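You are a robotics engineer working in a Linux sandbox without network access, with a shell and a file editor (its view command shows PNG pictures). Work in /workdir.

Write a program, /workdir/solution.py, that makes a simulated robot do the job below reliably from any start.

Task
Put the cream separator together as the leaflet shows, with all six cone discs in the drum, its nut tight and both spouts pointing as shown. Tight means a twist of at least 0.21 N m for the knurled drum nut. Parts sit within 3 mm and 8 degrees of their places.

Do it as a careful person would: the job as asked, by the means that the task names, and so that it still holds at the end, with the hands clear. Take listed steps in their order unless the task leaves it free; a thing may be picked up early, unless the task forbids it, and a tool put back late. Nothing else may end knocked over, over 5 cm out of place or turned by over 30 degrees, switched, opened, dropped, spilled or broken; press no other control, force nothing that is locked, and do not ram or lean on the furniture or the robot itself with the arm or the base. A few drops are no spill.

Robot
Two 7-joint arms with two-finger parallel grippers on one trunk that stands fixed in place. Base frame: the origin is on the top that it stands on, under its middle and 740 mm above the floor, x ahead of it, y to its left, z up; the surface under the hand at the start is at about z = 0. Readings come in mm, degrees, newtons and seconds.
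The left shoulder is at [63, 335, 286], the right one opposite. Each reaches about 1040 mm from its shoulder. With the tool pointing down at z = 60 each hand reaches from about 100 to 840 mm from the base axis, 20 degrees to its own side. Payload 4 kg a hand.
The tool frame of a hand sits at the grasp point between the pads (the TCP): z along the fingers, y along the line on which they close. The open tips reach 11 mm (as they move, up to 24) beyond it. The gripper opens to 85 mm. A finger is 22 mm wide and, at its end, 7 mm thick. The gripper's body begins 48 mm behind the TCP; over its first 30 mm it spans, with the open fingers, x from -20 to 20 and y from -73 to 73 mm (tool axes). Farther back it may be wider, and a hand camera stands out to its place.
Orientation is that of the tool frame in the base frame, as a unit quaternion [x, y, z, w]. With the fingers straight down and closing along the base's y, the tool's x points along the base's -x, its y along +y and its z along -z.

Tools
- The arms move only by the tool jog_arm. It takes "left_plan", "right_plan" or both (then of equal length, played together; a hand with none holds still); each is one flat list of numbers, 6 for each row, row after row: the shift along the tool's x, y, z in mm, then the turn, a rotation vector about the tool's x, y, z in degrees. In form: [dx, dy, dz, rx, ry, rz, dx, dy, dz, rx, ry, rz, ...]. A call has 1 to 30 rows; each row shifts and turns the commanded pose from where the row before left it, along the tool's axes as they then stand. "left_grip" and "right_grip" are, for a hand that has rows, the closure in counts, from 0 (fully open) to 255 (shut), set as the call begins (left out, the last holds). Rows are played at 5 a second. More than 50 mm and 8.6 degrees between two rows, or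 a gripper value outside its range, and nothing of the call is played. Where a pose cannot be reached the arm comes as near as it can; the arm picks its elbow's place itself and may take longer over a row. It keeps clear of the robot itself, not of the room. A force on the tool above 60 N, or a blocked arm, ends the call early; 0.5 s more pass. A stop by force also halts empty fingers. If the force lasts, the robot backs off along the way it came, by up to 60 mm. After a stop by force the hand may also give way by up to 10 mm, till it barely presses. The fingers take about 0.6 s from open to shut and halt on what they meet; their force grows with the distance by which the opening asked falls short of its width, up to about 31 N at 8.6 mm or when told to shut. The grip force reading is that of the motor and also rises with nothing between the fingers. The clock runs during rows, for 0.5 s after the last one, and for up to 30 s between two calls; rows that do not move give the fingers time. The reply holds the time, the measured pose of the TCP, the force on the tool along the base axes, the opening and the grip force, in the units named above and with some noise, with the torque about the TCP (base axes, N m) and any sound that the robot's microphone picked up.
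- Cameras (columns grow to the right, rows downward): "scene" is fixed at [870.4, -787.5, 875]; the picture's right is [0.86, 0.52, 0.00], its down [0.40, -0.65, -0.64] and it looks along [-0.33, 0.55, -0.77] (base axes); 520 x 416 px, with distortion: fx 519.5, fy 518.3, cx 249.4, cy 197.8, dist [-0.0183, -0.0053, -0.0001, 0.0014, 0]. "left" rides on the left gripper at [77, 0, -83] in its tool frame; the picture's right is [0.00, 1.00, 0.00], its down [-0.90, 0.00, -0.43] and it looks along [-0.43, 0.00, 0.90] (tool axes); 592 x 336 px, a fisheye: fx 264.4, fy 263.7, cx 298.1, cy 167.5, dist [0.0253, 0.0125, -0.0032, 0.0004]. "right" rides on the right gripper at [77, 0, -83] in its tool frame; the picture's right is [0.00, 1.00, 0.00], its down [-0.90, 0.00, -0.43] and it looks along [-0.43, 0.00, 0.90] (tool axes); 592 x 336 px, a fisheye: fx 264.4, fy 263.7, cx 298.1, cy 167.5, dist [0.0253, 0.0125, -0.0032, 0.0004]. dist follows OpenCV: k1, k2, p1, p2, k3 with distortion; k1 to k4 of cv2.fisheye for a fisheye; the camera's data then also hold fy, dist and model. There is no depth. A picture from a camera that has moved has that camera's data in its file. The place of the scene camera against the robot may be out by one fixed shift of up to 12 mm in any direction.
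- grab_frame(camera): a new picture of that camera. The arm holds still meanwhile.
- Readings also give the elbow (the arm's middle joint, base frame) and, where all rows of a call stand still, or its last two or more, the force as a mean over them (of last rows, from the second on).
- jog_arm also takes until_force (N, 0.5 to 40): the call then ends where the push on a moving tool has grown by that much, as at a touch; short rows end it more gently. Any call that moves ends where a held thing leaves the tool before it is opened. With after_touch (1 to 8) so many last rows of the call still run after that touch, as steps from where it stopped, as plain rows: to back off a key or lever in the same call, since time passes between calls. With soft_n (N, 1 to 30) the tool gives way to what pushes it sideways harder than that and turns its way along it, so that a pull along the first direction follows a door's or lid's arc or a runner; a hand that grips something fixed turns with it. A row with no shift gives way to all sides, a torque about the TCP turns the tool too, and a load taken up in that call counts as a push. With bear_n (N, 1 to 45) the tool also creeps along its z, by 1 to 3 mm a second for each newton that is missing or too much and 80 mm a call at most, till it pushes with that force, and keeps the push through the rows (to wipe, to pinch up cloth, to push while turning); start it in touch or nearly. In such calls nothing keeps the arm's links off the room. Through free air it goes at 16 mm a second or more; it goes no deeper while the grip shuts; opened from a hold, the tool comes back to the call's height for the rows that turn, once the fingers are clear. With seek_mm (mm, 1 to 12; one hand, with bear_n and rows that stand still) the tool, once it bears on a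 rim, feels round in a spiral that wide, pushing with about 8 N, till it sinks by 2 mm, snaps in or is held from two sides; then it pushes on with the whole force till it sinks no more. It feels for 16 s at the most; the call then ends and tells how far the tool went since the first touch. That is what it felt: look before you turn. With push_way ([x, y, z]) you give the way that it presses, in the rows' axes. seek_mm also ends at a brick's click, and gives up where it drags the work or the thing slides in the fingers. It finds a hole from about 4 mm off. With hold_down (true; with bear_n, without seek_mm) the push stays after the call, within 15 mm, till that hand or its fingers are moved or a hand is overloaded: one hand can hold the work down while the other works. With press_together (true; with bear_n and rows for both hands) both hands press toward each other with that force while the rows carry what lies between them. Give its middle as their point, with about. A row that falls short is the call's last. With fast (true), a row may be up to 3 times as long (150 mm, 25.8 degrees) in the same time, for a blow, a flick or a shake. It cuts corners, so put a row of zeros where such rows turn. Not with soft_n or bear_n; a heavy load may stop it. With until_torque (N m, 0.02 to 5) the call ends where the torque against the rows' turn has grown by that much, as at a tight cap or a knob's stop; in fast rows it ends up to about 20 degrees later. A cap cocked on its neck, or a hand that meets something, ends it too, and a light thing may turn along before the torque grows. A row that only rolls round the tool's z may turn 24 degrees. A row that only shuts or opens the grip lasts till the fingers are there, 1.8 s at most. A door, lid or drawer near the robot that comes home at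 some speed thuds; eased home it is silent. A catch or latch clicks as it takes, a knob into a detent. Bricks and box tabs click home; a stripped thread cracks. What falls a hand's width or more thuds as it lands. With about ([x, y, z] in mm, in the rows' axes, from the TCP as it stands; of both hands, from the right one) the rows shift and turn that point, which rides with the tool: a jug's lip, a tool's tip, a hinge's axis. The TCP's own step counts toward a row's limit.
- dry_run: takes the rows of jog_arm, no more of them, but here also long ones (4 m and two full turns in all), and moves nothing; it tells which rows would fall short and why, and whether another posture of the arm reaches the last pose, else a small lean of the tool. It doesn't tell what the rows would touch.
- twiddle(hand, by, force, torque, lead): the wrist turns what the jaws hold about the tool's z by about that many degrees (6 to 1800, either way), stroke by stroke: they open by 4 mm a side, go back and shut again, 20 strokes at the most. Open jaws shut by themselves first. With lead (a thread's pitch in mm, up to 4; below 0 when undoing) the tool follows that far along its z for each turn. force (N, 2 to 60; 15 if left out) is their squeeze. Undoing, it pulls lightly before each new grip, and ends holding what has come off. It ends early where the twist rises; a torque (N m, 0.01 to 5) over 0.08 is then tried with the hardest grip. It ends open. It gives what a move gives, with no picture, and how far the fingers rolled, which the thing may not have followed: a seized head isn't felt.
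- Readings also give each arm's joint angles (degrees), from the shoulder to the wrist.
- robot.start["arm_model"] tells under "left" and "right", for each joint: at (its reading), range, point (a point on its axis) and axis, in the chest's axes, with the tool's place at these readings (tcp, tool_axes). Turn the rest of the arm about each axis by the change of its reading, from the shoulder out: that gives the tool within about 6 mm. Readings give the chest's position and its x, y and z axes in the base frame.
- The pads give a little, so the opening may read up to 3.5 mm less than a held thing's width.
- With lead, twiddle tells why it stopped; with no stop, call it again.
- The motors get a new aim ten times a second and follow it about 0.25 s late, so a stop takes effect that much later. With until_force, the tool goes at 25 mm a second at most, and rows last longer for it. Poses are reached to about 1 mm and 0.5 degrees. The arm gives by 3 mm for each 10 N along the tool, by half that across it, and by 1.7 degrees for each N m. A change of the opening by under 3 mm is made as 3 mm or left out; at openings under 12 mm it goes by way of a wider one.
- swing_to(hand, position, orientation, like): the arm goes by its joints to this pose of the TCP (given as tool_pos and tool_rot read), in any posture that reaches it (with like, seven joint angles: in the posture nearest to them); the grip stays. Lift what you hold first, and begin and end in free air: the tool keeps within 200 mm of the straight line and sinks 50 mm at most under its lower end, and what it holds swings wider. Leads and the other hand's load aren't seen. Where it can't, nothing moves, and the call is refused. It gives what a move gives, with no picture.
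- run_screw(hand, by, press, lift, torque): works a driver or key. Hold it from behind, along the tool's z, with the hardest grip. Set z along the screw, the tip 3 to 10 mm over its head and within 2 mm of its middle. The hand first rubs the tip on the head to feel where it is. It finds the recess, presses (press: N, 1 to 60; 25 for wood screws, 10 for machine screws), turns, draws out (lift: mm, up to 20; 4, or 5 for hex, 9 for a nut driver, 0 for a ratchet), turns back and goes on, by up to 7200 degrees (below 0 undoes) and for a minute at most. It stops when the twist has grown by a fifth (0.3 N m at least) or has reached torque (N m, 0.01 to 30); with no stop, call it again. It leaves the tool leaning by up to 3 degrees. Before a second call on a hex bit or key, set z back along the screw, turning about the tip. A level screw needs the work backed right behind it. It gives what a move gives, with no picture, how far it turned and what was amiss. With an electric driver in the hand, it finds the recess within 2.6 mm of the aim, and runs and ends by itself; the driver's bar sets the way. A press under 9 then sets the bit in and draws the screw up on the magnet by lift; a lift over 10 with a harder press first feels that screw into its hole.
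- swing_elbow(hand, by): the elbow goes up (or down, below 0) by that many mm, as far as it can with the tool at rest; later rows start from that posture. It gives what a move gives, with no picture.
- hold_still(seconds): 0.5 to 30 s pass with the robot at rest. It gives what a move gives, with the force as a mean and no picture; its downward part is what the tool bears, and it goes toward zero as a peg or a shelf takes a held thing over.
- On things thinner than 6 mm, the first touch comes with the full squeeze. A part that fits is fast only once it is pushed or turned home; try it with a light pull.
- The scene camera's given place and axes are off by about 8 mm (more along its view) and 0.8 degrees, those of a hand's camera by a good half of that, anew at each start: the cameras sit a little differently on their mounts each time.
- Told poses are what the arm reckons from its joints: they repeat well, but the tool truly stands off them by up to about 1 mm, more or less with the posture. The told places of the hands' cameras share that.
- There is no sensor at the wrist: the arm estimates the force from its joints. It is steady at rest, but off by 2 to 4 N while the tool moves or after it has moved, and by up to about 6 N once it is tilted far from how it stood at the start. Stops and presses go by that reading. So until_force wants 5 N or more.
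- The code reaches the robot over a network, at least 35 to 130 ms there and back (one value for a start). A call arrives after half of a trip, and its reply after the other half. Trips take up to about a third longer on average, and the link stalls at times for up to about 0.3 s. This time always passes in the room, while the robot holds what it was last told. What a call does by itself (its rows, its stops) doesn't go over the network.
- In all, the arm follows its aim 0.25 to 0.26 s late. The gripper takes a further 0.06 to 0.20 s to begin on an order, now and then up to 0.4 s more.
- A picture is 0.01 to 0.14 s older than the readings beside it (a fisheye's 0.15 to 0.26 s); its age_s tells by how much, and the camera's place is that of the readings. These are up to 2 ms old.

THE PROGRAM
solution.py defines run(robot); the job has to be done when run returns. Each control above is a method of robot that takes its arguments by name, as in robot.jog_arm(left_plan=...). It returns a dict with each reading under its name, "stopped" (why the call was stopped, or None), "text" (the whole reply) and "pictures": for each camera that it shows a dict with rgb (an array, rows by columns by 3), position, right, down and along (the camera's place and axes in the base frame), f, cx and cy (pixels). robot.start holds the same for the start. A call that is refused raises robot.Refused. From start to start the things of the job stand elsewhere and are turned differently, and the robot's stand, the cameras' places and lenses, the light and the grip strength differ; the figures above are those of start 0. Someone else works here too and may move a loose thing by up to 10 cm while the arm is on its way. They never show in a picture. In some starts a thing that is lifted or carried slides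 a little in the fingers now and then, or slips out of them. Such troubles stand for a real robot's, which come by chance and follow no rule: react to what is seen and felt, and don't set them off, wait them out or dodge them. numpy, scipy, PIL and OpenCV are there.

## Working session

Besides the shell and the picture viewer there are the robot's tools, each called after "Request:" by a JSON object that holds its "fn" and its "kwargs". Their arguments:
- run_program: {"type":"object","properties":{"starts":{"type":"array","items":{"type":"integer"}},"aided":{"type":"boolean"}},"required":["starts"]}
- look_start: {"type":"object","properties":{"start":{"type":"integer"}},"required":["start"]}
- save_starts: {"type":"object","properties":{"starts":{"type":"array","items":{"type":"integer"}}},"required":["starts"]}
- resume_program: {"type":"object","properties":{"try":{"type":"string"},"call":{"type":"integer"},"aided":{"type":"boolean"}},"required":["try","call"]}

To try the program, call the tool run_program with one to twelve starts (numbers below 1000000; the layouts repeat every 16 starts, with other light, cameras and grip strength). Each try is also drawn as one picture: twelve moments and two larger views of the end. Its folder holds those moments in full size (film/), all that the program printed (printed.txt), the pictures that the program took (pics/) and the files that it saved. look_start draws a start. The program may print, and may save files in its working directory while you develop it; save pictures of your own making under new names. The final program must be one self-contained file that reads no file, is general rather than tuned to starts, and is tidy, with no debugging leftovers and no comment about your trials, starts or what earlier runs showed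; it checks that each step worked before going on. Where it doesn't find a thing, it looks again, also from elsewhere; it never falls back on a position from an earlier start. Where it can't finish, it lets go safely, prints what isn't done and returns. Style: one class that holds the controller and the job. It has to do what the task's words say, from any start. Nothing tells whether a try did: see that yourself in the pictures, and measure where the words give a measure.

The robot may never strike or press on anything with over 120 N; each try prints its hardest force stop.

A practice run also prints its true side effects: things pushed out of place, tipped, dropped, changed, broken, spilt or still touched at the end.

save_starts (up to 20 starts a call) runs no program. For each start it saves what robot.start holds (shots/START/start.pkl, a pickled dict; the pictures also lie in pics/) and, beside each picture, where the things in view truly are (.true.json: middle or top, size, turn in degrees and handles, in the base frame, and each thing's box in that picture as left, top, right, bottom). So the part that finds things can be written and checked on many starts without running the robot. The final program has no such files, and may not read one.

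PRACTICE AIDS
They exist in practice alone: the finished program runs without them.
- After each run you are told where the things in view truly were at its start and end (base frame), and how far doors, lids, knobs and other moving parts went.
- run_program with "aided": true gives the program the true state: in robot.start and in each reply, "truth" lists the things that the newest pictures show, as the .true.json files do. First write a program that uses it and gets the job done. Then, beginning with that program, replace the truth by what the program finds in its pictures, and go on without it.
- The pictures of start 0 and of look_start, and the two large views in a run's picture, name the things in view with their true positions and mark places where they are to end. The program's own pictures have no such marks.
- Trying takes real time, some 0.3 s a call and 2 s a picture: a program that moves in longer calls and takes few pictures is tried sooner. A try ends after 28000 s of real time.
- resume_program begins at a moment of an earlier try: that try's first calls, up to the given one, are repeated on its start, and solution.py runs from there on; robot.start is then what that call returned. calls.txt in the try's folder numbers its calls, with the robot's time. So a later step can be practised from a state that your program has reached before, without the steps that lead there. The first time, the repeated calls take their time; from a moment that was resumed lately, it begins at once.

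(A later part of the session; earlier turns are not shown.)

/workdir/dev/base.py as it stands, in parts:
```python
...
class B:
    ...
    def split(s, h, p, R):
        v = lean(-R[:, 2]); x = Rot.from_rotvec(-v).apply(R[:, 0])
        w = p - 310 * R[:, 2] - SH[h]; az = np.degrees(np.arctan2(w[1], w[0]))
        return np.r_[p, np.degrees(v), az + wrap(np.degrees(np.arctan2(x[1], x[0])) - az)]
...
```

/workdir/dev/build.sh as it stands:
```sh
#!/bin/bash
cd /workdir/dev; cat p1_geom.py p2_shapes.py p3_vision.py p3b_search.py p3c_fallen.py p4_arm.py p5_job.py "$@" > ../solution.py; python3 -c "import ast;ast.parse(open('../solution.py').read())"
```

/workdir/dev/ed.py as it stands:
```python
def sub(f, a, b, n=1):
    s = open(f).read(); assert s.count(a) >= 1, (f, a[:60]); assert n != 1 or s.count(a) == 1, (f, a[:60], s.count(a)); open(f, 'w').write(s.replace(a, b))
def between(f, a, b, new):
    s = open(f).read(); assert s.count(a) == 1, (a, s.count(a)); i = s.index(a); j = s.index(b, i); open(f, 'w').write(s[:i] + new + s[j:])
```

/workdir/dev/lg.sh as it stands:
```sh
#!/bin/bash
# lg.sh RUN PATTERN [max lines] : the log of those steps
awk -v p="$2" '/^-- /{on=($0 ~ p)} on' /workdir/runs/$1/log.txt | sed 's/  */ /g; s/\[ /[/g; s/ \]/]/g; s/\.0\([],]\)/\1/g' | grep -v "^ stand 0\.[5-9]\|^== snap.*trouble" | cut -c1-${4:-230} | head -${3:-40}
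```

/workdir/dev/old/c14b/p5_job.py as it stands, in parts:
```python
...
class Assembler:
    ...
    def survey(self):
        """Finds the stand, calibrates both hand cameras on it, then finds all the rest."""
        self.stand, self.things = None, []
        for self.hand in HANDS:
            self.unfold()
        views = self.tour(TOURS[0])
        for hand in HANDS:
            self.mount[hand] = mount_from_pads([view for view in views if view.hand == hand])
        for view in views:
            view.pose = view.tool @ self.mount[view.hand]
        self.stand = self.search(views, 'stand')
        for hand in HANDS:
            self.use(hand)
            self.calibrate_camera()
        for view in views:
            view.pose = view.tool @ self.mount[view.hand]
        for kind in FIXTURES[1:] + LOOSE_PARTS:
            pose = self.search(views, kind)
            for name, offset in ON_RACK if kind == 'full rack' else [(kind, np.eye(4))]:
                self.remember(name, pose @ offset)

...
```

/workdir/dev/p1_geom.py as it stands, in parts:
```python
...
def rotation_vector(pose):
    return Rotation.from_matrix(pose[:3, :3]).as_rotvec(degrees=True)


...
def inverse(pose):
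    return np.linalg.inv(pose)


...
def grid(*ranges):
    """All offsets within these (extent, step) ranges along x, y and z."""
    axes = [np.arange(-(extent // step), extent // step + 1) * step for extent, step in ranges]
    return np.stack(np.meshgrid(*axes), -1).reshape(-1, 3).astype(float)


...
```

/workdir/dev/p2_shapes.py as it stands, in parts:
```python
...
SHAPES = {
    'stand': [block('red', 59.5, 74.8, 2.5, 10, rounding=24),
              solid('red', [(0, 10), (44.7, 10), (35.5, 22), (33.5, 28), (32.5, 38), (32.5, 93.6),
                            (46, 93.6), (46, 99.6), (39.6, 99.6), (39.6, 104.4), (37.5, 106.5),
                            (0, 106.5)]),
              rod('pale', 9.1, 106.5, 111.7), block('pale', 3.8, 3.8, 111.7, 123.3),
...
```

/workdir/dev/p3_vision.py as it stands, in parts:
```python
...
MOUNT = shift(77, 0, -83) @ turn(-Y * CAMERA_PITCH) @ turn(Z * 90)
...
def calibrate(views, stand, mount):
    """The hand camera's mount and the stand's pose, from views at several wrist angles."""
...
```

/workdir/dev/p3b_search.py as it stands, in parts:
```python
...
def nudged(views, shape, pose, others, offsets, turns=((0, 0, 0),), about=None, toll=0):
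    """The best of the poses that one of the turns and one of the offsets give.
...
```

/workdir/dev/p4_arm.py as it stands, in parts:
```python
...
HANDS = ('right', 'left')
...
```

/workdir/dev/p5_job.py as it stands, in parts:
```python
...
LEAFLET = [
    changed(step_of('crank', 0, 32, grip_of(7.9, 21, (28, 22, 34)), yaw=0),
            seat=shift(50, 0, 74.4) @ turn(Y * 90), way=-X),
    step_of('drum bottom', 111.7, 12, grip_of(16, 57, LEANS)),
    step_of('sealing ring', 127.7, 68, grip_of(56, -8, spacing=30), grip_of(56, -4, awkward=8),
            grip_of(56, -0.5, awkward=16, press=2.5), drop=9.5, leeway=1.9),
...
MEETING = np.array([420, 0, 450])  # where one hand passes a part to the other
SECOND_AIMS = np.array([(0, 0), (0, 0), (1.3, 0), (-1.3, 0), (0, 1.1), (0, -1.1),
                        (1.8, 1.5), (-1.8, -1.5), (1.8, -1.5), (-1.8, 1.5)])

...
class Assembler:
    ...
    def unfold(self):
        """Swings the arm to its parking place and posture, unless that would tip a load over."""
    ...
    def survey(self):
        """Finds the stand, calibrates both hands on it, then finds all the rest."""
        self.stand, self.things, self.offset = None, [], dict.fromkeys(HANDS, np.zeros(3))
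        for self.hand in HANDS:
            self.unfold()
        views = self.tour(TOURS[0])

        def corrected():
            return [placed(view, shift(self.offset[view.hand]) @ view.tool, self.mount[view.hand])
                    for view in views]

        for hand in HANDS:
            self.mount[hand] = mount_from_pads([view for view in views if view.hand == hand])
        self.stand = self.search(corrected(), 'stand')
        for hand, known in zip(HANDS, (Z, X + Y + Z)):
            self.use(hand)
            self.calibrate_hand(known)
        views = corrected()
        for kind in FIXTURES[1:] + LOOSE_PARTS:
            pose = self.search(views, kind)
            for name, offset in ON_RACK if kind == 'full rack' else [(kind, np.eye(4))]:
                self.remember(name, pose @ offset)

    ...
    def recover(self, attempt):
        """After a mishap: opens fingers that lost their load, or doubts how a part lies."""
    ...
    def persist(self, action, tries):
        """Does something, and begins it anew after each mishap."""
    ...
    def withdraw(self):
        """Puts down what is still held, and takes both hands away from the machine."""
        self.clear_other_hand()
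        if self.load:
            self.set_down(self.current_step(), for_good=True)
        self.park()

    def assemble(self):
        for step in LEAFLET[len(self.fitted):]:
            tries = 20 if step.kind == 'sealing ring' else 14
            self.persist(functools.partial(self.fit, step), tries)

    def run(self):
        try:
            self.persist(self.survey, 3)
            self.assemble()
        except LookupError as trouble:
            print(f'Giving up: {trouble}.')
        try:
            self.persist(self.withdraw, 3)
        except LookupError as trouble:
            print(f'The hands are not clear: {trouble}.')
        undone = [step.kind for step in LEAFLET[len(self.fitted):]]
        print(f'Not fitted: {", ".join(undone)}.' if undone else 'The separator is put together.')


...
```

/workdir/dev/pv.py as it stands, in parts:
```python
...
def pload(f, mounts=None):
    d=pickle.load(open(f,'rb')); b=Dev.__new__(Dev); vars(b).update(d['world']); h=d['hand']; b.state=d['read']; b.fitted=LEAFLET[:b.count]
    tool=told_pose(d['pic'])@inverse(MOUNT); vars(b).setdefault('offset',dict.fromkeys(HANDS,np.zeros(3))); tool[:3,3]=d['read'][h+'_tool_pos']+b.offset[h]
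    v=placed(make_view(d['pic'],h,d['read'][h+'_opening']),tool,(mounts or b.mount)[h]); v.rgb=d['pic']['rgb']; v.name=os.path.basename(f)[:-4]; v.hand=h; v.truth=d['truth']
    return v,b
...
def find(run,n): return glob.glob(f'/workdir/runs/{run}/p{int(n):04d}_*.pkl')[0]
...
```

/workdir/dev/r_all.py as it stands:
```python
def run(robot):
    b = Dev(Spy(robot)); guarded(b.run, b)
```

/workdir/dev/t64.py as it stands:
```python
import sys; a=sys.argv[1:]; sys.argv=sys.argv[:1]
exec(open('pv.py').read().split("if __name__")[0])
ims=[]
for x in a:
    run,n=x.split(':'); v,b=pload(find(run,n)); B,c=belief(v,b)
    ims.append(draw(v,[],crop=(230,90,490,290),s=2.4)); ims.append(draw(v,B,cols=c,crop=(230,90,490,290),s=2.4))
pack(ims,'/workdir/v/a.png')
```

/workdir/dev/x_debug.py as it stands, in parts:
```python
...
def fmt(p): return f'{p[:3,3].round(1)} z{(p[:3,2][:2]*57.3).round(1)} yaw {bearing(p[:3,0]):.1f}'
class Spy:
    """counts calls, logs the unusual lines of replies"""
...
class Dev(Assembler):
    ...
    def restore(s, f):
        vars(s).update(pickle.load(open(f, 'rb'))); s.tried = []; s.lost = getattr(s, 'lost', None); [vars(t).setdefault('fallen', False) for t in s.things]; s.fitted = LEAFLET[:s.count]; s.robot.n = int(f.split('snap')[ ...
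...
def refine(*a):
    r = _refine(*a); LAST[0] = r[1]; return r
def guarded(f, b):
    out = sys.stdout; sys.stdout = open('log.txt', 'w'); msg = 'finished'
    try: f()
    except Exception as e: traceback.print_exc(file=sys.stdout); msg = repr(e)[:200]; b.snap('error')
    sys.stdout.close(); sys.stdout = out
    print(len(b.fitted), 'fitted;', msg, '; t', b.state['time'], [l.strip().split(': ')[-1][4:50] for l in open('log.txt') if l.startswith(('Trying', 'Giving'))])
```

View /workdir/v/a.png

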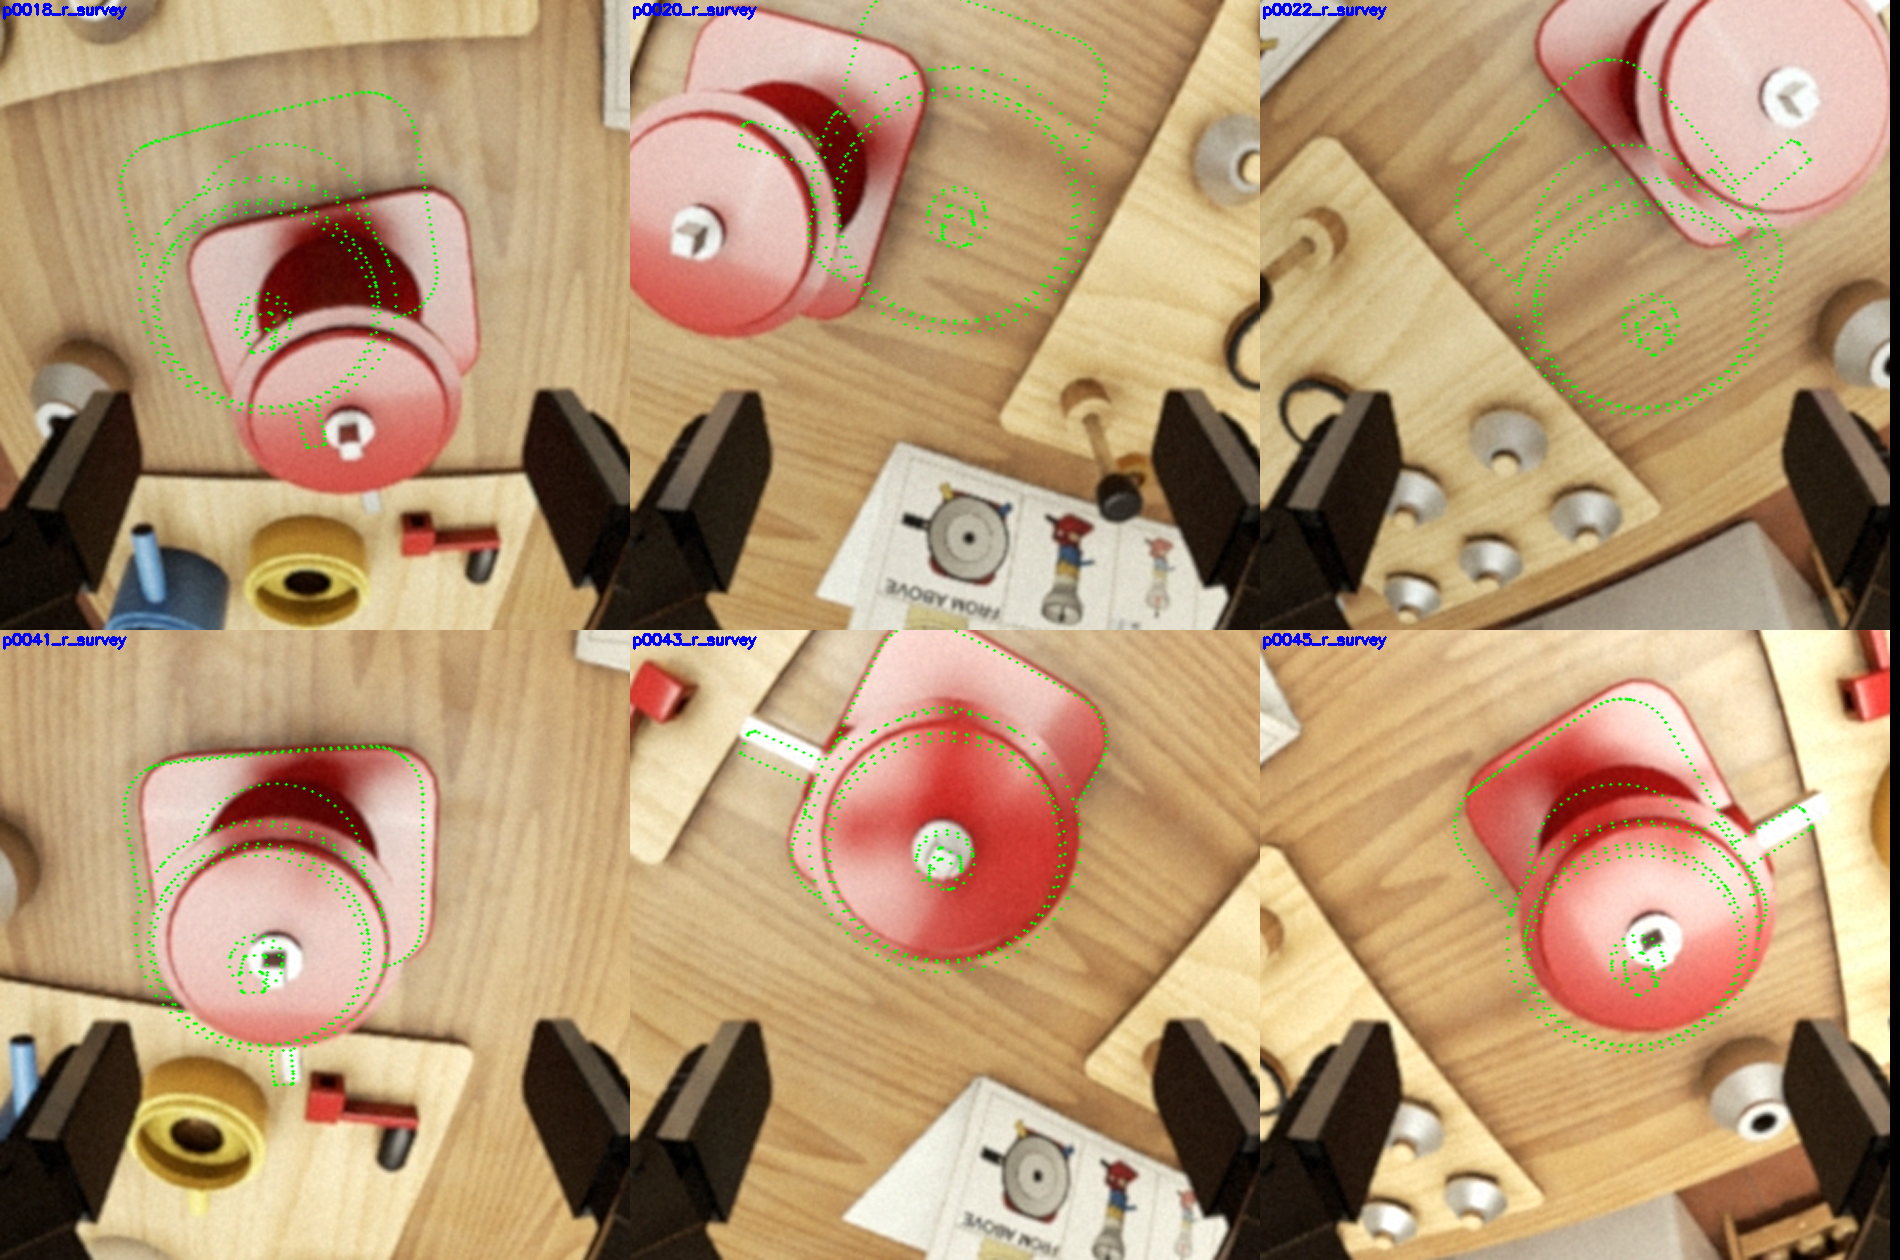

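```bash
cd /workdir/dev; export OMP_NUM_THREADS=1 OPENBLAS_NUM_THREADS=1; cat > t71.py <<'E'
import sys; sys.argv=sys.argv[:1]
exec(open('pv.py').read().split("if __name__")[0])
run='063_start222'
def d(m): x=inverse(MOUNT)@m; return f'{x[:3,3].round(1)} {rotation_vector(x).round(2)}'
for ns in ((18,20,22),(41,43,45),(64,66,68)):
    V=[pload(find(run,n)) for n in ns]; views=[v for v,_ in V]; b=V[0][1]
    print(ns,'pads',d(b.mount['right']),'left',d(b.mount['left']),fmt(b.stand))
    guess = nudged(views, SHAPES['stand'], b.stand, (), grid((10, 1), (10, 1), (6, 2)))
    mount, stand = calibrate(views, guess, b.mount['right'])
    print('  guess',fmt(guess),'->',d(mount),fmt(stand),[round(refine([v], SHAPES['stand'], stand, [0.01] * 6, (), [2])[1],2) for v in views])
    mount, stand = calibrate(views, stand, mount)
    print('  again',d(mount),fmt(stand),[round(refine([v], SHAPES['stand'], stand, [0.01] * 6, (), [2])[1],2) for v in views])
E
python3 t71.py; grep -n "def nudged" -A22 p3b_search.py; cd ../runs; grep -h "cal right\|cal left" 0[45]*/log.txt 06*/log.txt | awk '{print $3}' | sort | uniq -c | tr '\n' ' '; grep -l "stand is not where" 0[3456]*/log.txt
```

```text
(18, 20, 22) pads [-3.8  3.8  4. ] [ 0.  0. -0.] left [ 2.2 -3.  14. ] [ 0.  0. -0.] [ 520.2 -137.9   -0.1] z[-0. -0.] yaw 95.7
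  guess [ 510.2 -141.9    3.9] z[-0. -0.] yaw 95.7 -> [-3.6  4.3  3.3] [ 0.12 -0.13  0.03] [ 510.5 -140.     3.5] z[-0. -0.] yaw 95.8 [np.float64(0.11), np.float64(0.1), np.float64(0.11)]
  again [-3.6  4.4  3.3] [ 0.14 -0.14  0.03] [ 510.4 -139.9    3.4] z[-0. -0.] yaw 95.7 [np.float64(0.11), np.float64(0.1), np.float64(0.11)]
(41, 43, 45) pads [-0.  0.  0.] [ 0.  0. -0.] left [-0.  0.  0.] [ 0.  0. -0.] [486.5 -63.5  -0. ] z[-0.  0.] yaw 96.0
  guess [480.5 -63.5  -6. ] z[-0.  0.] yaw 96.0 -> [-1.8  1.8 -0.9] [-0.18  0.05  0.04] [481.1 -63.7   0.8] z[-0. -0.] yaw 96.7 [np.float64(0.58), np.float64(0.21), np.float64(0.21)]
  again [-1.8  1.6 -1. ] [-0.21  0.01  0.02] [481.3 -63.7   0.8] z[-0. -0.] yaw 96.8 [np.float64(0.58), np.float64(0.2), np.float64(0.21)]
(64, 66, 68) pads [-3.8  3.8  4. ] [ 0.  0. -0.] left [ 2.2 -3.  14. ] [ 0.  0. -0.] [486.3 -60.7  -0. ] z[-0.  0.] yaw 93.9
  guess [483.3 -59.7  -2. ] z[-0.  0.] yaw 93.9 -> [-3.8  3.7  3.5] [-0.25  0.01  0.03] [483.3 -60.4   0.1] z[-0. -0.] yaw 94.0 [np.float64(0.63), np.float64(0.63), np.float64(0.67)]
  again [-3.8  3.7  3.5] [-0.25  0.01  0.03] [483.3 -60.4   0.1] z[-0. -0.] yaw 94.0 [np.float64(0.63), np.float64(0.63), np.float64(0.67)]
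277:def nudged(views, shape, pose, others, offsets, turns=((0, 0, 0),), about=None, toll=0):
278-    """The best of the poses that one of the turns and one of the offsets give.
279-
280-    about: the point about which it turns, if not its origin. toll: what each mm of offset costs.
281-    """
282-    poses = [turn(vector, pose[:3, 3] if about is None else about) @ pose for vector in turns]
283-    scores = np.array([slide(views, shape, turned, offsets, others) for turned in poses])
284-    which, where = np.unravel_index((scores - toll * norm(offsets)).argmax(), scores.shape)
285-    return shift(offsets[where]) @ poses[which]
286-
287-
288-def aimed(views, kind, pose, others):
289-    """A spout's pose, turned about its axis so that its pipe fits best, and how well that shows."""
290-    body, piece = SHAPES[kind]
291-    others, near = [([body], pose), *others], grid((1.5, 0.75), (1.5, 0.75), (0, 1))
292-
293-    def merit(turned):
294-        return (slide(views, [piece], turned, near, others).max()
295-                + paint_match(views, [piece], turned, others))
296-
297-    pose = max((pose @ turn(Z * yaw) for yaw in range(0, 360, 3)), key=merit)
298-    spread = (0.1, 0.1, 0.5, 0.1, 0.1, 3)
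299-    pose, score = refine(views, [piece], pose, spread, others, (4, 3, 2), pose)
      1 0.41       4 0.44       2 0.45       2 0.46       7 0.47       8 0.48       7 0.49       6 0.50       9 0.51      13 0.52      12 0.53      21 0.54      21 0.55      19 0.56      25 0.57      16 0.58      15 0.59      11 0.60      20 0.61      17 0.62      13 0.63      19 0.64       8 0.65      10 0.66      18 0.67       9 0.68      15 0.69       4 0.70       3 0.71       1 0.72 050_start131/log.txt
050_start132/log.txt
050_start135/log.txt
063_start222/log.txt
```

```bash
cd /workdir/dev; export OMP_NUM_THREADS=1 OPENBLAS_NUM_THREADS=1
python3 - <<'E'
from ed import *
sub('p5_job.py','''        self.stand, self.things, self.offset = None, [], dict.fromkeys(HANDS, np.zeros(3))
        for self.hand in HANDS:
            self.unfold()
''','''        self.stand, self.things = None, []
        for self.hand in HANDS:
            self.mount[self.hand], self.offset[self.hand] = MOUNT, np.zeros(3)
            self.unfold()
''')
sub('p5_job.py','self.persist(self.survey, 3)','self.persist(self.survey, 4)')
E
cat > r_res3.py <<'E'
def run(robot):
    b = Dev(Spy(robot)); b.restore('SNAP'); LEAFLET[:] = LEAFLET[:2]
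    def go():
        b.recover(1); b.assemble(); b.withdraw()
    guarded(go, b)
E
sed "s#SNAP#/workdir/runs/063_start217/snap55.pkl#" r_res3.py > /tmp/r.py; ./build.sh x_debug.py /tmp/r.py; sed -n 50,58p ../runs/063_start217/calls.txt
```

```text
50 139.6 s jog_arm
51 140.8 s jog_arm
52 141.8 s jog_arm
53 145.1 s jog_arm
54 151.0 s jog_arm
55 151.1 s grab_frame
56 157.3 s jog_arm
57 159.8 s swing_elbow
58 163.3 s jog_arm
```

Request:
{"fn": "resume_program", "kwargs": {"try": "063_start217", "call": 55}}

```text
start 217: the program ran to its end; ended at 330 s after 140 calls; force stops 0; side effects: none; picture: runs/064_start217/film.png
truly, at the start (base frame, mm): separator stand middle [517.0, -174.0, 62.0], turned 96.0 degrees; crank middle [461.0, 62.0, 21.0], turned 89.0 degrees; drum bottom middle [497.0, -504.0, 52.0], turned 86.0 degrees; sealing ring middle [503.0, -419.0, 24.0], turned 86.0 degrees; cone disc middle [657.0, -515.0, 29.0], turned 86.0 degrees; cone disc middle [663.0, -430.0, 29.0], turned 86.0 degrees; cone disc middle [669.0, -346.0, 29.0], turned 86.0 degrees; cone disc middle [577.0, -510.0, 29.0], turned 86.0 degrees; cone disc middle [583.0, -425.0, 29.0], turned 86.0 degrees; cone disc middle [589.0, -340.0, 29.0], turned 86.0 degrees; drum hood middle [509.0, -335.0, 35.0], turned 86.0 degrees; skim milk spout middle [670.0, 87.0, 44.0], turned 39.0 degrees; cream spout middle [565.0, 94.0, 31.0], turned 139.0 degrees; float chamber middle [707.0, 335.0, 27.0], turned 86.0 degrees; float middle [417.0, -527.0, 24.0], turned -153.0 degrees; milk tank middle [560.0, 334.0, 49.0], turned 172.0 degrees
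truly, at the end (base frame, mm): separator stand middle [592.0, -151.0, 62.0], turned 96.0 degrees; crank middle [583.0, -78.0, 47.0], turned 96.0 degrees; drum bottom middle [593.0, -161.0, 154.0], turned 180.0 degrees; sealing ring middle [503.0, -419.0, 24.0], turned 86.0 degrees; cone disc middle [657.0, -515.0, 29.0], turned 86.0 degrees; cone disc middle [663.0, -430.0, 29.0], turned 86.0 degrees; cone disc middle [669.0, -346.0, 29.0], turned 86.0 degrees; cone disc middle [577.0, -510.0, 29.0], turned 86.0 degrees; cone disc middle [583.0, -425.0, 29.0], turned 86.0 degrees; cone disc middle [589.0, -340.0, 29.0], turned 86.0 degrees; drum hood middle [509.0, -335.0, 35.0], turned 86.0 degrees; skim milk spout middle [670.0, 87.0, 44.0], turned 39.0 degrees; cream spout middle [565.0, 94.0, 31.0], turned 139.0 degrees; float chamber middle [707.0, 335.0, 27.0], turned 86.0 degrees; float middle [417.0, -527.0, 24.0], turned -153.0 degrees; milk tank middle [560.0, 334.0, 49.0], turned 172.0 degrees
2 fitted; finished ; t 329.4 ['stand needed more room.', 'crank does not go home.']
```

```bash
cd /workdir/dev; grep -v "row F" ../runs/063_start217/log.txt | sed 's/  */ /g' | sed -n 5,50p | cut -c1-200 | grep -v "^ fit"; echo ......; ./lg.sh 064_start217 "0 crank" 120 200 | grep -v "touch"
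```

```text
 cal right 0.57 offset [ 0. 0. -0.45] [-0.71 0.17 -1.14] [-0.55 0.78 0.17] [ 517.1 -185.6 0. ] z[0. 0.] yaw 95.3 []
 cal left 0.48 offset [ 0.1 -0.98 -0.85] [-4.53 -6.34 -6.42] [0.12 0.34 0.22] [ 517.1 -185.6 0. ] z[ 0. -0.] yaw 95.8 []
== snap 34 t=106.4 cpu=63 survey
 INJECT surprise 90
 stand 0.59 d [75.4 29.3 -0. ] drift [0. 0.] yaw 96.2 []
 push short -0.3 off [ 0.3 -0.1 -0.3] F [0.1, 1.0, 1.1] n 38
 shut 9.0
 stand 0.60 d [ 2. -17. 0.1] drift [0. 0.] yaw 95.9 []
 slid [70.09 90.37 0.03] 0.054021151135728473
== snap 44 t=131.0 cpu=65 injected
......
-- 0 crank
 push short -0.5 off [0.7 -0.5 -0.5] F [-1.2, -0.8, 0.6] n 61
 shut 9.0
Trying again: the stand needed more room.
 trouble l pos [467.9, 451.1, 298.6] open 8.0 34.9 q [-35, 19, -26, 86, 8, 76, 8] elb -5 n 69
 []
-- 0 crank
 push short -0.4 off [-1.4 0.6 -0.4] F [-1.4, 1.5, -4.3] n 72
 held 0.56 d [0.7 -1.1 -1.9] [0. 0.9 0.] open 8.0 p0073_l_crank [] [578.7 -64.2 80.6]
 held 0.53 d [0.3 -0.1 -0.5] [0. 0.2 0.] open 8.0 p0075_l_crank [] [583. -74.1 75.1]
 push short 32.8 off [-4.1 32.5 -0.2] F [-2.3, 3.3, -5.4] n 78
 push short -0.1 off [0.3 -0.4 -0.1] F [-1.8, 2.5, -5.6] n 80
 held 0.58 d [0.1 0. -0.3] [-0. 0.2 0.] open 8.0 p0081_l_crank [] [582.5 -66.7 79.5]
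 push short 33.4 off [-3.5 33.2 0.] F [-1, 4.5, -4.3] n 83
 push short -1.0 off [-0.6 -0.1 -1.] F [-2.1, 2.2, -5.3] n 85
 held 0.58 d [0.1 0. -0.2] [-0. 0.2 -0.] open 8.0 p0086_l_crank [] [582. -66.3 77.7]
 push short 33.8 off [-3.7 33.6 0.2] F [-1.9, 3.7, -3.3] n 88
 push short -0.2 off [-0.2 -1.1 -0.2] F [-0.1, 1.8, -6] n 90
 held 0.58 d [0. 0. -0.1] [-0. 0.3 -0.] open 8.0 p0091_l_crank [] [581.4 -67.3 80.4]
 push short 32.3 off [-3.8 32.1 0.2] F [-2.5, 2.7, -5.5] n 94
 push short 0.1 off [0.2 0.6 0.1] F [-2.2, 2.9, -5.1] n 96
 held 0.58 d [-0.1 -0. -0.] [0. 0.2 0.] open 8.0 p0097_l_crank [] [583.5 -65.6 80.]
 push short 33.0 off [-4.2 32.8 -0.3] F [-1.5, 3.2, -4.7] n 99
 push short -0.1 off [-0.5 -0. -0.1] F [-1.5, 0.9, -4.5] n 101
 held 0.58 d [-0. -0. -0.] [-0. 0.2 -0.] open 8.0 p0102_l_crank [] [580.8 -66. 78.8]
 push short 33.1 off [-2.8 33. 0.8] F [-1, 2.7, -5.2] n 105
 push short 0.4 off [0.3 0.4 0.4] F [-2.7, 1.4, -6.1] n 107
 held 0.59 d [-0. 0. -0.1] [0. 0.1 0.] open 8.0 p0108_l_crank [] [584.6 -65.1 79.3]
 push short 34.8 off [-3.8 34.6 0.3] F [-1.7, 1.6, -5.3] n 111
 push short 0.1 off [0.1 -0.1 0.1] F [-1.1, 1.7, -4.8] n 113
 held 0.58 d [0. -0. 0.] [-0. 0. -0.] open 8.0 p0114_l_crank [] [580.3 -66.5 80.2]
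 push short 32.9 off [-3.5 32.7 0.4] F [-2.6, 1.8, -3.9] n 116
 push short 0.1 off [0.1 0.3 0.1] F [-3.7, 2.1, -5.4] n 118
 held 0.57 d [0. -0. 0.] [-0. -0.2 -0.] open 8.0 p0119_l_crank [] [582.5 -65.9 77.2]
 push short 33.7 off [-2.9 33.6 1.6] F [-1.3, 2.9, -4.6] n 122
 push short -0.3 off [0.1 -0.6 -0.3] F [-0.4, 2.2, -5.3] n 124
 held 0.58 d [-0. 0. -0.] [0. 0.2 0.] open 8.0 p0125_l_crank [] [582.9 -66.5 81.3]
 push short 33.3 off [-3.9 33.1 0.6] F [-0.8, 3.6, -6.9] n 127
Trying again: the crank does not go home.
 trouble l pos [560.9, -56.1, 54.3] open 8.0 34.8 q [78, 62, 27, 99, 87, 34, -156] elb -20 n 128
 []
-- 0 crank
 push short 0.4 off [0.1 0.3 0.4] F [-1.5, 1.8, -6.2] n 129
 held 0.58 d [-0. 0. 0.] [0. 0.1 0.] open 8.0 p0130_l_crank [] [582.7 -65.7 79.7]
 push short 33.9 off [-3.4 33.8 -0.5] F [-2.1, 3.2, -5.6] n 132
 push short 0.0 off [0.2 0.7 0.] F [-0.9, 1.7, -6] n 134
 held 0.58 d [-0.1 0. -0.1] [0. 0.1 0.] open 8.0 p0135_l_crank [] [582.5 -65.7 79.5]
 push short 32.7 off [-3.9 32.5 0.2] F [-2.2, 3.3, -4.6] n 138
 push short 0.6 off [0.1 -0.2 0.6] F [-2.2, 1.3, -5.9] n 140
 held 0.58 d [0. -0. -0.1] [-0. 0.2 0.] open 8.0 p0141_l_crank [] [583.5 -66.1 78.9]
 push short 34.8 off [-3. 34.7 -1.] F [-2.8, 3, -4.4] n 143
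 push short 0.5 off [-0.3 0.6 0.5] F [-0.6, 0.4, -5.6] n 145
 held 0.56 d [0. -0. -0.] [-0. -0. -0.] open 8.0 p0146_l_crank [] [581.4 -65.6 81.3]
 push short 32.5 off [-3.8 32.2 0.] F [-1.8, 3.7, -5.6] n 149
 push short -0.0 off [-0.2 -0.2 -0.] F [-1.8, 1.3, -5] n 151
 held 0.57 d [-0. 0. 0.] [0. 0. 0.] open 8.0 p0152_l_crank [] [583.5 -66.3 80.1]
 push short 33.8 off [-3.9 33.6 -0.1] F [-1.4, 3.8, -6.3] n 154
 push short 0.2 off [0.1 -0.1 0.2] F [-1.5, 1.3, -4.7] n 156
 held 0.57 d [-0.1 -0. -0.1] [-0. 0.3 -0.] open 8.0 p0157_l_crank [] [581.6 -66.3 79.1]
 push short 33.6 off [-2.7 33.5 0.2] F [-1, 3.1, -5.7] n 160
 push short -0.5 off [-0.4 -0. -0.5] F [-2.1, 1.7, -6.4] n 162
 held 0.58 d [-0. -0. 0.] [-0. -0. -0.] open 8.0 p0163_l_crank [] [584.6 -65.9 78.2]
 push short 34.7 off [-4.1 34.4 -0.5] F [-2.6, 2.3, -4.5] n 165
 push short -0.2 off [0.2 0.3 -0.2] F [-1.3, 2.9, -5.7] n 167
 held 0.57 d [0.1 0. -0.1] [0. -0. 0.] open 8.0 p0168_l_crank [] [580.5 -66.2 79.9]
 push short 3.0 off [-0. 3. 1.] F [-2, 4.6, -2.3] n 170
 check 0.66 [0.3 -0.1 0.6] z[2.4 -0.1] yaw 0.3 misfit 1.8 abs [-5.5 50.5] p0173_l_crank []
== snap 173 t=293.6 cpu=3 crank
```

```bash
cd /workdir/dev; export OMP_NUM_THREADS=1 OPENBLAS_NUM_THREADS=1; cat > t72.py <<'E'
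"""crank: pushes needed, and how far the estimate of the hold moved"""
import glob,re,sys,numpy as np
for run in sorted(sum((glob.glob(f'/workdir/runs/{r}_start*') for r in sys.argv[1:]),[])):
    L=open(run+'/log.txt').read()
    if '-- 0 crank' not in L or 'picked' not in L: continue
    seg=L[L.index('-- 0 crank'):].split('-- 1 ')[0]; seg=seg[seg.index('picked'):]
    P=[float(a) for a,b in re.findall(r'push short ([-\d.]+) off \[([^\]]*)\]',seg) if float(a)>25 and abs(float(b.split()[1]))>20]
    D=np.array([[float(x) for x in d.split()] for d in re.findall(r'held [\d.]+ d \[([^\]]*)\]',seg)])
    S=np.array([[float(x) for x in d.split()] for d in re.findall(r'stand [\d.]+ d \[([^\]]*)\]',seg)])
    cal=re.findall(r'cal left ([\d.]+) offset \[([^\]]*)\] \[([^\]]*)\]',L)[-1]
    print(run[-12:],'misses',len(P),'hold moved',D.sum(0).round(1),'first',D[0],'stand',S[-1] ,'cal',cal[0],' '.join(cal[2].split()))
E
python3 t72.py 054 057 058 063 | sort -k3 -n | cut -c1-170
```

```text
Traceback (most recent call last):
  File "/workdir/dev/t72.py", line 10, in <module>
    cal=re.findall(r'cal left ([\d.]+) offset \[([^\]]*)\] \[([^\]]*)\]',L)[-1]
        ~~~~~~~~~~~~~~~~~~~~~~~~~~~~~~~~~~~~~~~~~~~~~~~~~~~~~~~~~~~~~~~~~~~^^^^
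IndexError: list index out of range
```

```bash
cd /workdir/dev; export OMP_NUM_THREADS=1 OPENBLAS_NUM_THREADS=1; sed -i 's/offset \\\[(\[^\\\]\]\*)\\\] \\\[/offset \\[([^\\]]*)\\] +\\[/' t72.py; grep -n "cal=" t72.py; grep -h "cal left" ../runs/054_start150/log.txt; python3 - <<'E'
s=open('/workdir/dev/t72.py').read()
import re
s=s.replace(s[s.index("    cal="):s.index("    print(run")],"    cal=re.findall(r'cal left ([\\d.]+) [^\\[]*\\[([^\\]]*)\\] +\\[([^\\]]*)\\]',L); cal=cal[-1] if cal else ['','','']\n")
open('/workdir/dev/t72.py','w').write(s)
E
python3 t72.py 054 057 058 063 | sort -k3 -n | cut -c1-170
```

```text
10:    cal=re.findall(r'cal left ([\d.]+) offset \[([^\]]*)\] +\[([^\]]*)\]',L)[-1]
  cal left 0.60 [ 6.53  0.71 -4.11] [ 0.37  0.24 -0.12] [ 521.3 -182.1    0.6] z[ 0. -0.] yaw 80.8 []
054_start151 misses 0 hold moved [ 0.5 -0.3 -0.1] first [ 0.5 -0.3 -0.1] stand [-0.2 -0.2 -0.1] cal 0.50 -0.46 0.17 -0.01
054_start152 misses 0 hold moved [ 0.2  0.4 -0.2] first [ 0.2  0.4 -0.2] stand [ 0.3  0.2 -0.2] cal 0.57 -0.31 0.39 0.01
054_start153 misses 0 hold moved [ 0.1 -0.8 -0.4] first [ 0.1 -0.8 -0.4] stand [ 0.5  0.2 -0.8] cal 0.51 -0.35 -0. 0.02
054_start154 misses 0 hold moved [ 0.1  0.4 -0.1] first [ 0.1  0.4 -0.1] stand [ 0.3  0.1 -0. ] cal 0.54 -0.33 0.24 -0.02
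054_start155 misses 0 hold moved [ 0.4 -0.4 -0.2] first [ 0.4 -0.4 -0.2] stand [-0.6  0.1 -0.4] cal 0.55 -0.5 0.3 0.07
054_start156 misses 0 hold moved [ 0.2 -0.4 -0.2] first [ 0.2 -0.4 -0.2] stand [ 0.2  0.3 -0.3] cal 0.56 -0.55 -0.32 -0.07
054_start157 misses 0 hold moved [ 0.1  0.3 -0.9] first [ 0.1  0.3 -0.9] stand [ 0.4  0.1 -0.1] cal 0.49 -0.36 -0.09 -0.07
054_start158 misses 0 hold moved [-0.2  0.2 -0.1] first [-0.2  0.2 -0.1] stand [ 1.5 -0.9 -1.3] cal 0.47 -0.61 -0.05 -0.23
054_start159 misses 0 hold moved [ 0.1 -0.3 -0.4] first [ 0.1 -0.3 -0.4] stand [-0.2  0.4 -0. ] cal 0.60 -0.13 0.08 0.07
054_start160 misses 0 hold moved [3.2 0.4 3.2] first [3.4 0.4 2.9] stand [ 0.8  0.5 -1. ] cal 0.57 -0.18 -0.16 -0.19
054_start161 misses 0 hold moved [ 0.3 -0.3 -0.3] first [ 0.3 -0.3 -0.3] stand [ 0.1  0.2 -0.1] cal 0.52 0.08 0.41 0.06
057_start151 misses 0 hold moved [ 0.1 -0.1  0. ] first [ 0.1 -0.1 -0. ] stand [-0.2 -0.6 -0. ] cal 0.53 -1.09 -3.67 -1.97
057_start173 misses 0 hold moved [ 0.  -0.8  0.1] first [ 0.  -0.8  0.1] stand [ 0.2 -0.   0.1] cal 0.48 3.05 0.78 0.06
057_start174 misses 0 hold moved [0.2 0.1 0. ] first [ 0.2  0.1 -0. ] stand [ 0.  -0.   0.1] cal 0.56 -2.29 -2.59 -0.6
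057_start175 misses 0 hold moved [ 0.  -0.4 -0.1] first [ 0.  -0.4 -0.1] stand [ 0.1  0.5 -0.1] cal 0.54 -2.19 3.3 10.
057_start176 misses 0 hold moved [-0.2 -0.1  0.4] first [-0.2 -0.1  0.4] stand [ 0.  -0.2 -0. ] cal 0.51 0.13 -1.51 4.49
057_start177 misses 0 hold moved [ 0.5 -0.1 -0.1] first [ 0.5 -0.1 -0.1] stand [ 0.1  0.3 -0.1] cal 0.56 -1.44 -1.49 -6.7
057_start178 misses 0 hold moved [ 0.2 -0.3  0.1] first [ 0.2 -0.3  0.1] stand [-0.1  0.1 -0.1] cal 0.51 -0.42 -7.25 -0.58
057_start179 misses 0 hold moved [ 0.1 -0.1  0.5] first [ 0.1 -0.1  0.5] stand [-0.5  0.3 -0.3] cal 0.45 -2.23 3.5 -2.7
057_start180 misses 0 hold moved [-0.2  0.6 -0.1] first [-0.2  0.6 -0.1] stand [1.1 0.2 0. ] cal 0.48 -3.4 -2.69 7.63
057_start181 misses 0 hold moved [ 0.6 -0.9 -0.2] first [ 0.6 -0.9 -0.2] stand [0. 0. 0.] cal 0.55 -2.71 -3.02 -1.93
058_start175 misses 0 hold moved [-0.1 -0.3  0.3] first [-0.1 -0.3  0.3] stand [ 0.3 -0.1 -0.8] cal 0.56 -2.22 3.29 9.96
058_start180 misses 0 hold moved [ 0.2 -0.3  0.1] first [ 0.2 -0.3  0.1] stand [ 0.3  0.5 -0.3] cal 0.44 -3.65 -2.64 7.66
058_start182 misses 0 hold moved [ 0.2 -0.2  0.1] first [ 0.2 -0.2  0.1] stand [-0.   0.2 -0.4] cal 0.50 0.96 1.02 -0.01
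058_start183 misses 0 hold moved [-0.1 -0.6  0. ] first [-0.1 -0.6 -0. ] stand [-0.6  0.2 -0.2] cal 0.53 0.02 0.38 -4.42
058_start184 misses 0 hold moved [ 0.1 -0.1  0.2] first [ 0.1 -0.1  0.2] stand [ 0.2  0.6 -0.1] cal 0.55 2.49 -0.09 0.83
058_start185 misses 0 hold moved [ 0.   0.3 -0.1] first [-0.   0.3 -0.1] stand [ 0.5  0.3 -0. ] cal 0.51 -1.27 -0.95 4.24
058_start187 misses 0 hold moved [ 0.2 -0.2  0. ] first [ 0.2 -0.2  0. ] stand [ 0.3  0.6 -0.3] cal 0.58 -1.79 -0.22 2.69
058_start189 misses 0 hold moved [0.1 0.4 0.1] first [0.1 0.4 0.1] stand [ 0.7  0.6 -0.2] cal 0.54 0.42 1.67 -3.79
063_start212 misses 0 hold moved [-0.1 -0.2 -0.1] first [-0.1 -0.2 -0.1] stand [ 0.2  0.1 -0.1] cal 0.62 2.66 -2.1 4.25
063_start216 misses 0 hold moved [ 0.5  0.1 -0.2] first [ 0.5  0.1 -0.2] stand [ 0.  -0.2 -0.1] cal 0.55 2.33 -0.67 -2.47
063_start217 misses 0 hold moved [ 0.5 -0.2  0.3] first [ 0.5 -0.2  0.3] stand [ 0.1  2.3 -0.1] cal 0.48 -4.53 -6.34 -6.42
063_start221 misses 0 hold moved [0.1 0.1 0. ] first [ 0.1  0.1 -0. ] stand [ 0.4 -0.3  0. ] cal 0.52 0.47 1.53 -4.04
063_start223 misses 0 hold moved [ 0.1 -0.7 -0.1] first [ 0.1 -0.7 -0.1] stand [ 0.2  0.1 -0.2] cal 0.62 -0.06 -1.97 -4.18
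063_start224 misses 0 hold moved [ 0.3  0.6 -0.8] first [ 0.3  0.6 -0.8] stand [ 0.4  0.1 -0.1] cal 0.58 -1.23 -1.47 7.96
057_start171 misses 1 hold moved [ 0.1 -0.1 -0.1] first [ 0.2  0.  -0. ] stand [1.3 0.7 0.1] cal 0.56 -5.74 0.28 -2.
057_start172 misses 1 hold moved [-0.3  0.   0.2] first [-0.3  0.1  0.2] stand [-0.2  0.6 -0.4] cal 0.56 -1.7 0.62 5.25
058_start179 misses 1 hold moved [ 0.7 -0.1  0.6] first [0.7 0.1 0.7] stand [ 0.2 -0.2 -0. ] cal 0.41 -2.38 3.63 -2.79
058_start186 misses 1 hold moved [-3.  -0.2 -5.4] first [-0.2 -0.4 -1.3] stand [ 0.7 -0.4 -0.6] cal 0.56 3.6 3.73 5.12
058_start188 misses 1 hold moved [-0.3  0.  -0.1] first [-0.3  0.1 -0.1] stand [ 0.2  0.3 -0.3] cal 0.56 5.53 -0.1 7.9
063_start215 misses 1 hold moved [-0.1 -0.5  0.1] first [ 0.  -0.4  0.2] stand [ 0.5  0.3 -0.4] cal 0.55 -3.63 -2.22 2.67
063_start222 misses 1 hold moved [-0.8  0.  -0.5] first [-0.8  0.1 -0.4] stand [0.6 0.5 0. ] cal 0.58 2.26 -2.89 13.31
063_start226 misses 1 hold moved [-0.4 -0.2  0.5] first [-0.3 -0.1  0.4] stand [ 0.4 -0.3 -1.2] cal 0.53 -2.19 -4.71 -4.28
054_start150 misses 3 hold moved [ 0.7 -0.  -2.5] first [ 0.3  0.3 -1.1] stand [ 0.6  0.1 -1.4] cal 0.60 0.37 0.24 -0.12
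058_start174 misses 3 hold moved [0.8 0.1 1.9] first [1.3 0.6 1.5] stand [-0.   0.4 -0.1] cal 0.56 -2.3 -2.59 -0.63
063_start225 misses 3 hold moved [ 0.5 -0.2 -0.5] first [ 0.5  0.  -0.2] stand [-0.5 -0.  -0.2] cal 0.57 5.65 0.34 5.01
```

```bash
cd /workdir/dev; export OMP_NUM_THREADS=1 OPENBLAS_NUM_THREADS=1; python3 t64.py 063_start217:55 064_start217:73 064_start217:135; grep "stand " ../runs/064_start217/log.txt | head -30 | cut -c1-100
```

```text
  stand 0.61 d [-0.6 -0.8  0.2] drift [-0.4 -0.5] yaw 96.0 []
  stand 0.61 d [-0.1  4.2 -0.1] drift [0. 0.] yaw 96.3 []
Trying again: the stand needed more room.
  stand 0.61 d [ 0.1 -0.5  0. ] drift [ 0.1 -0.3] yaw 96.3 []
  stand 0.59 d [0.5 0.1 0.1] drift [ 0.4 -0.1] yaw 96.4 []
  stand 0.60 d [-0.2 -0.2 -0.1] drift [ 0.1 -0.2] yaw 96.4 []
  stand 0.59 d [0.1 0.1 0.1] drift [ 0.1 -0. ] yaw 96.4 []
  stand 0.60 d [ 0.2 -0.1  0. ] drift [ 0.2 -0.1] yaw 96.4 []
  stand 0.63 d [-0.2  0.1 -0.1] drift [-0.  0.] yaw 96.4 []
  stand 0.62 d [-0.2  0.2 -0. ] drift [-0.1  0.2] yaw 96.4 []
  stand 0.62 d [ 0.1 -0.5  0.1] drift [ 0.  -0.2] yaw 96.3 []
  stand 0.61 d [0.2 0.1 0. ] drift [ 0.1 -0. ] yaw 96.4 []
  stand 0.61 d [-0.1  0.1 -0.1] drift [0.  0.1] yaw 96.4 []
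  stand 0.61 d [ 0.2 -0.   0. ] drift [0.1 0. ] yaw 96.5 []
  stand 0.61 d [-0.2 -0.3  0.1] drift [-0.  -0.2] yaw 96.4 []
  stand 0.62 d [0.1 0.4 0. ] drift [0.1 0.1] yaw 96.3 []
  stand 0.61 d [-0.  -0.1  0. ] drift [ 0. -0.] yaw 96.3 []
  stand 0.60 d [ 0.1 -0.2 -0. ] drift [ 0.1 -0.1] yaw 96.3 []
  stand 0.60 d [-0.1  0.1 -0. ] drift [-0.  0.] yaw 96.4 []
  stand 0.60 d [ 0.1 -0.1 -0. ] drift [ 0. -0.] yaw 96.3 []
  stand 0.62 d [-0.1  0.1 -0. ] drift [-0.1  0. ] yaw 96.4 []
  stand 0.62 d [-0.1  0.1 -0.1] drift [-0.1  0.1] yaw 96.3 []
  stand 0.60 d [0.1 0.3 0. ] drift [-0.   0.2] yaw 96.4 []
  stand 0.59 d [-1.1  0.2  0.1] drift [-0.7  0.2] yaw 96.3 []
  stand 0.52 d [0.1 0.2 0. ] drift [-0.3  0.3] yaw 96.2 []
```

View /workdir/v/a.png

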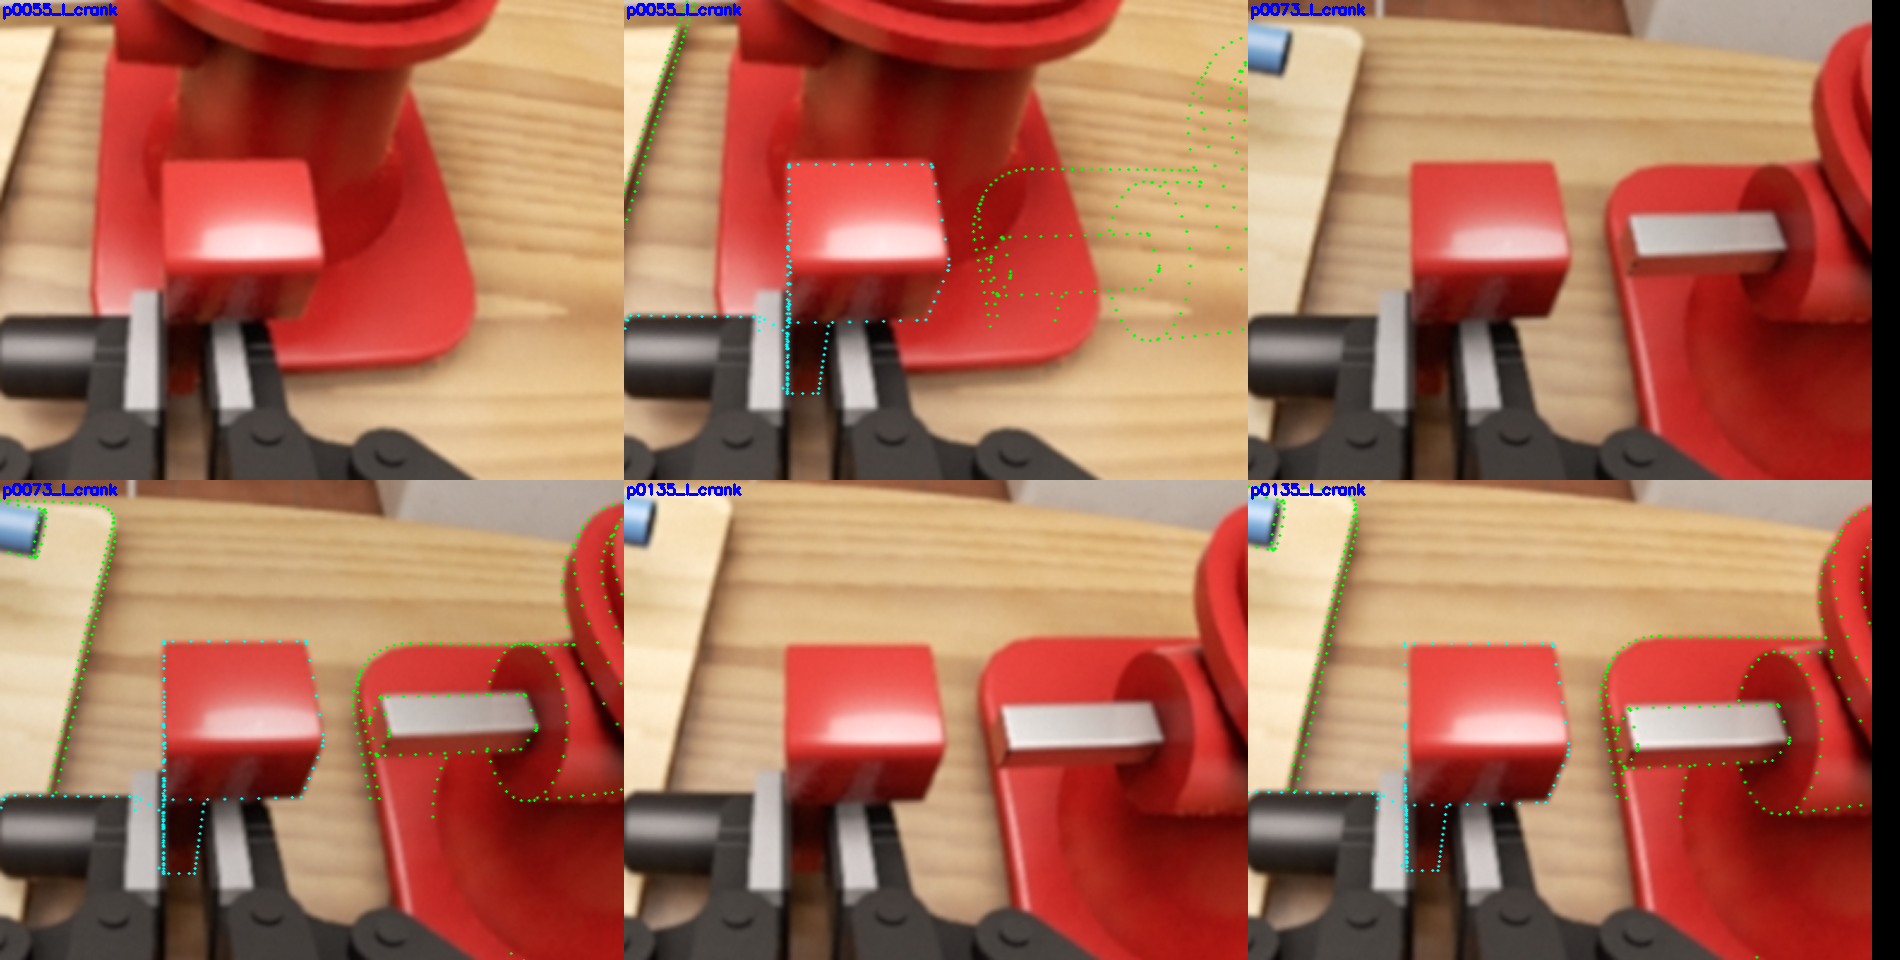

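```bash
cd /workdir/dev; export OMP_NUM_THREADS=1 OPENBLAS_NUM_THREADS=1
python3 - <<'E'
from ed import *
sub('p5_job.py','''SECOND_AIMS = np.array([(0, 0), (0, 0), (1.3, 0), (-1.3, 0), (0, 1.1), (0, -1.1),
                        (1.8, 1.5), (-1.8, -1.5), (1.8, -1.5), (-1.8, 1.5)])''','''SECOND_AIMS = np.array([(0, 0), (0, 0), (1.3, 0), (-1.3, 0), (0, 1.1), (0, -1.1), (2.7, 0),
                        (-2.7, 0), (1.8, 1.5), (-1.8, -1.5), (1.8, -1.5), (-1.8, 1.5), (4.1, 0),
                        (-4.1, 0)])''')
E
./build.sh x_debug.py r_all.py; timeout 500 python3 mock.py 6 2>&1 | tail -3
```

```text
17 fitted; finished ; t 454.20000000000005 ['skim milk spout needed another grip.']
```

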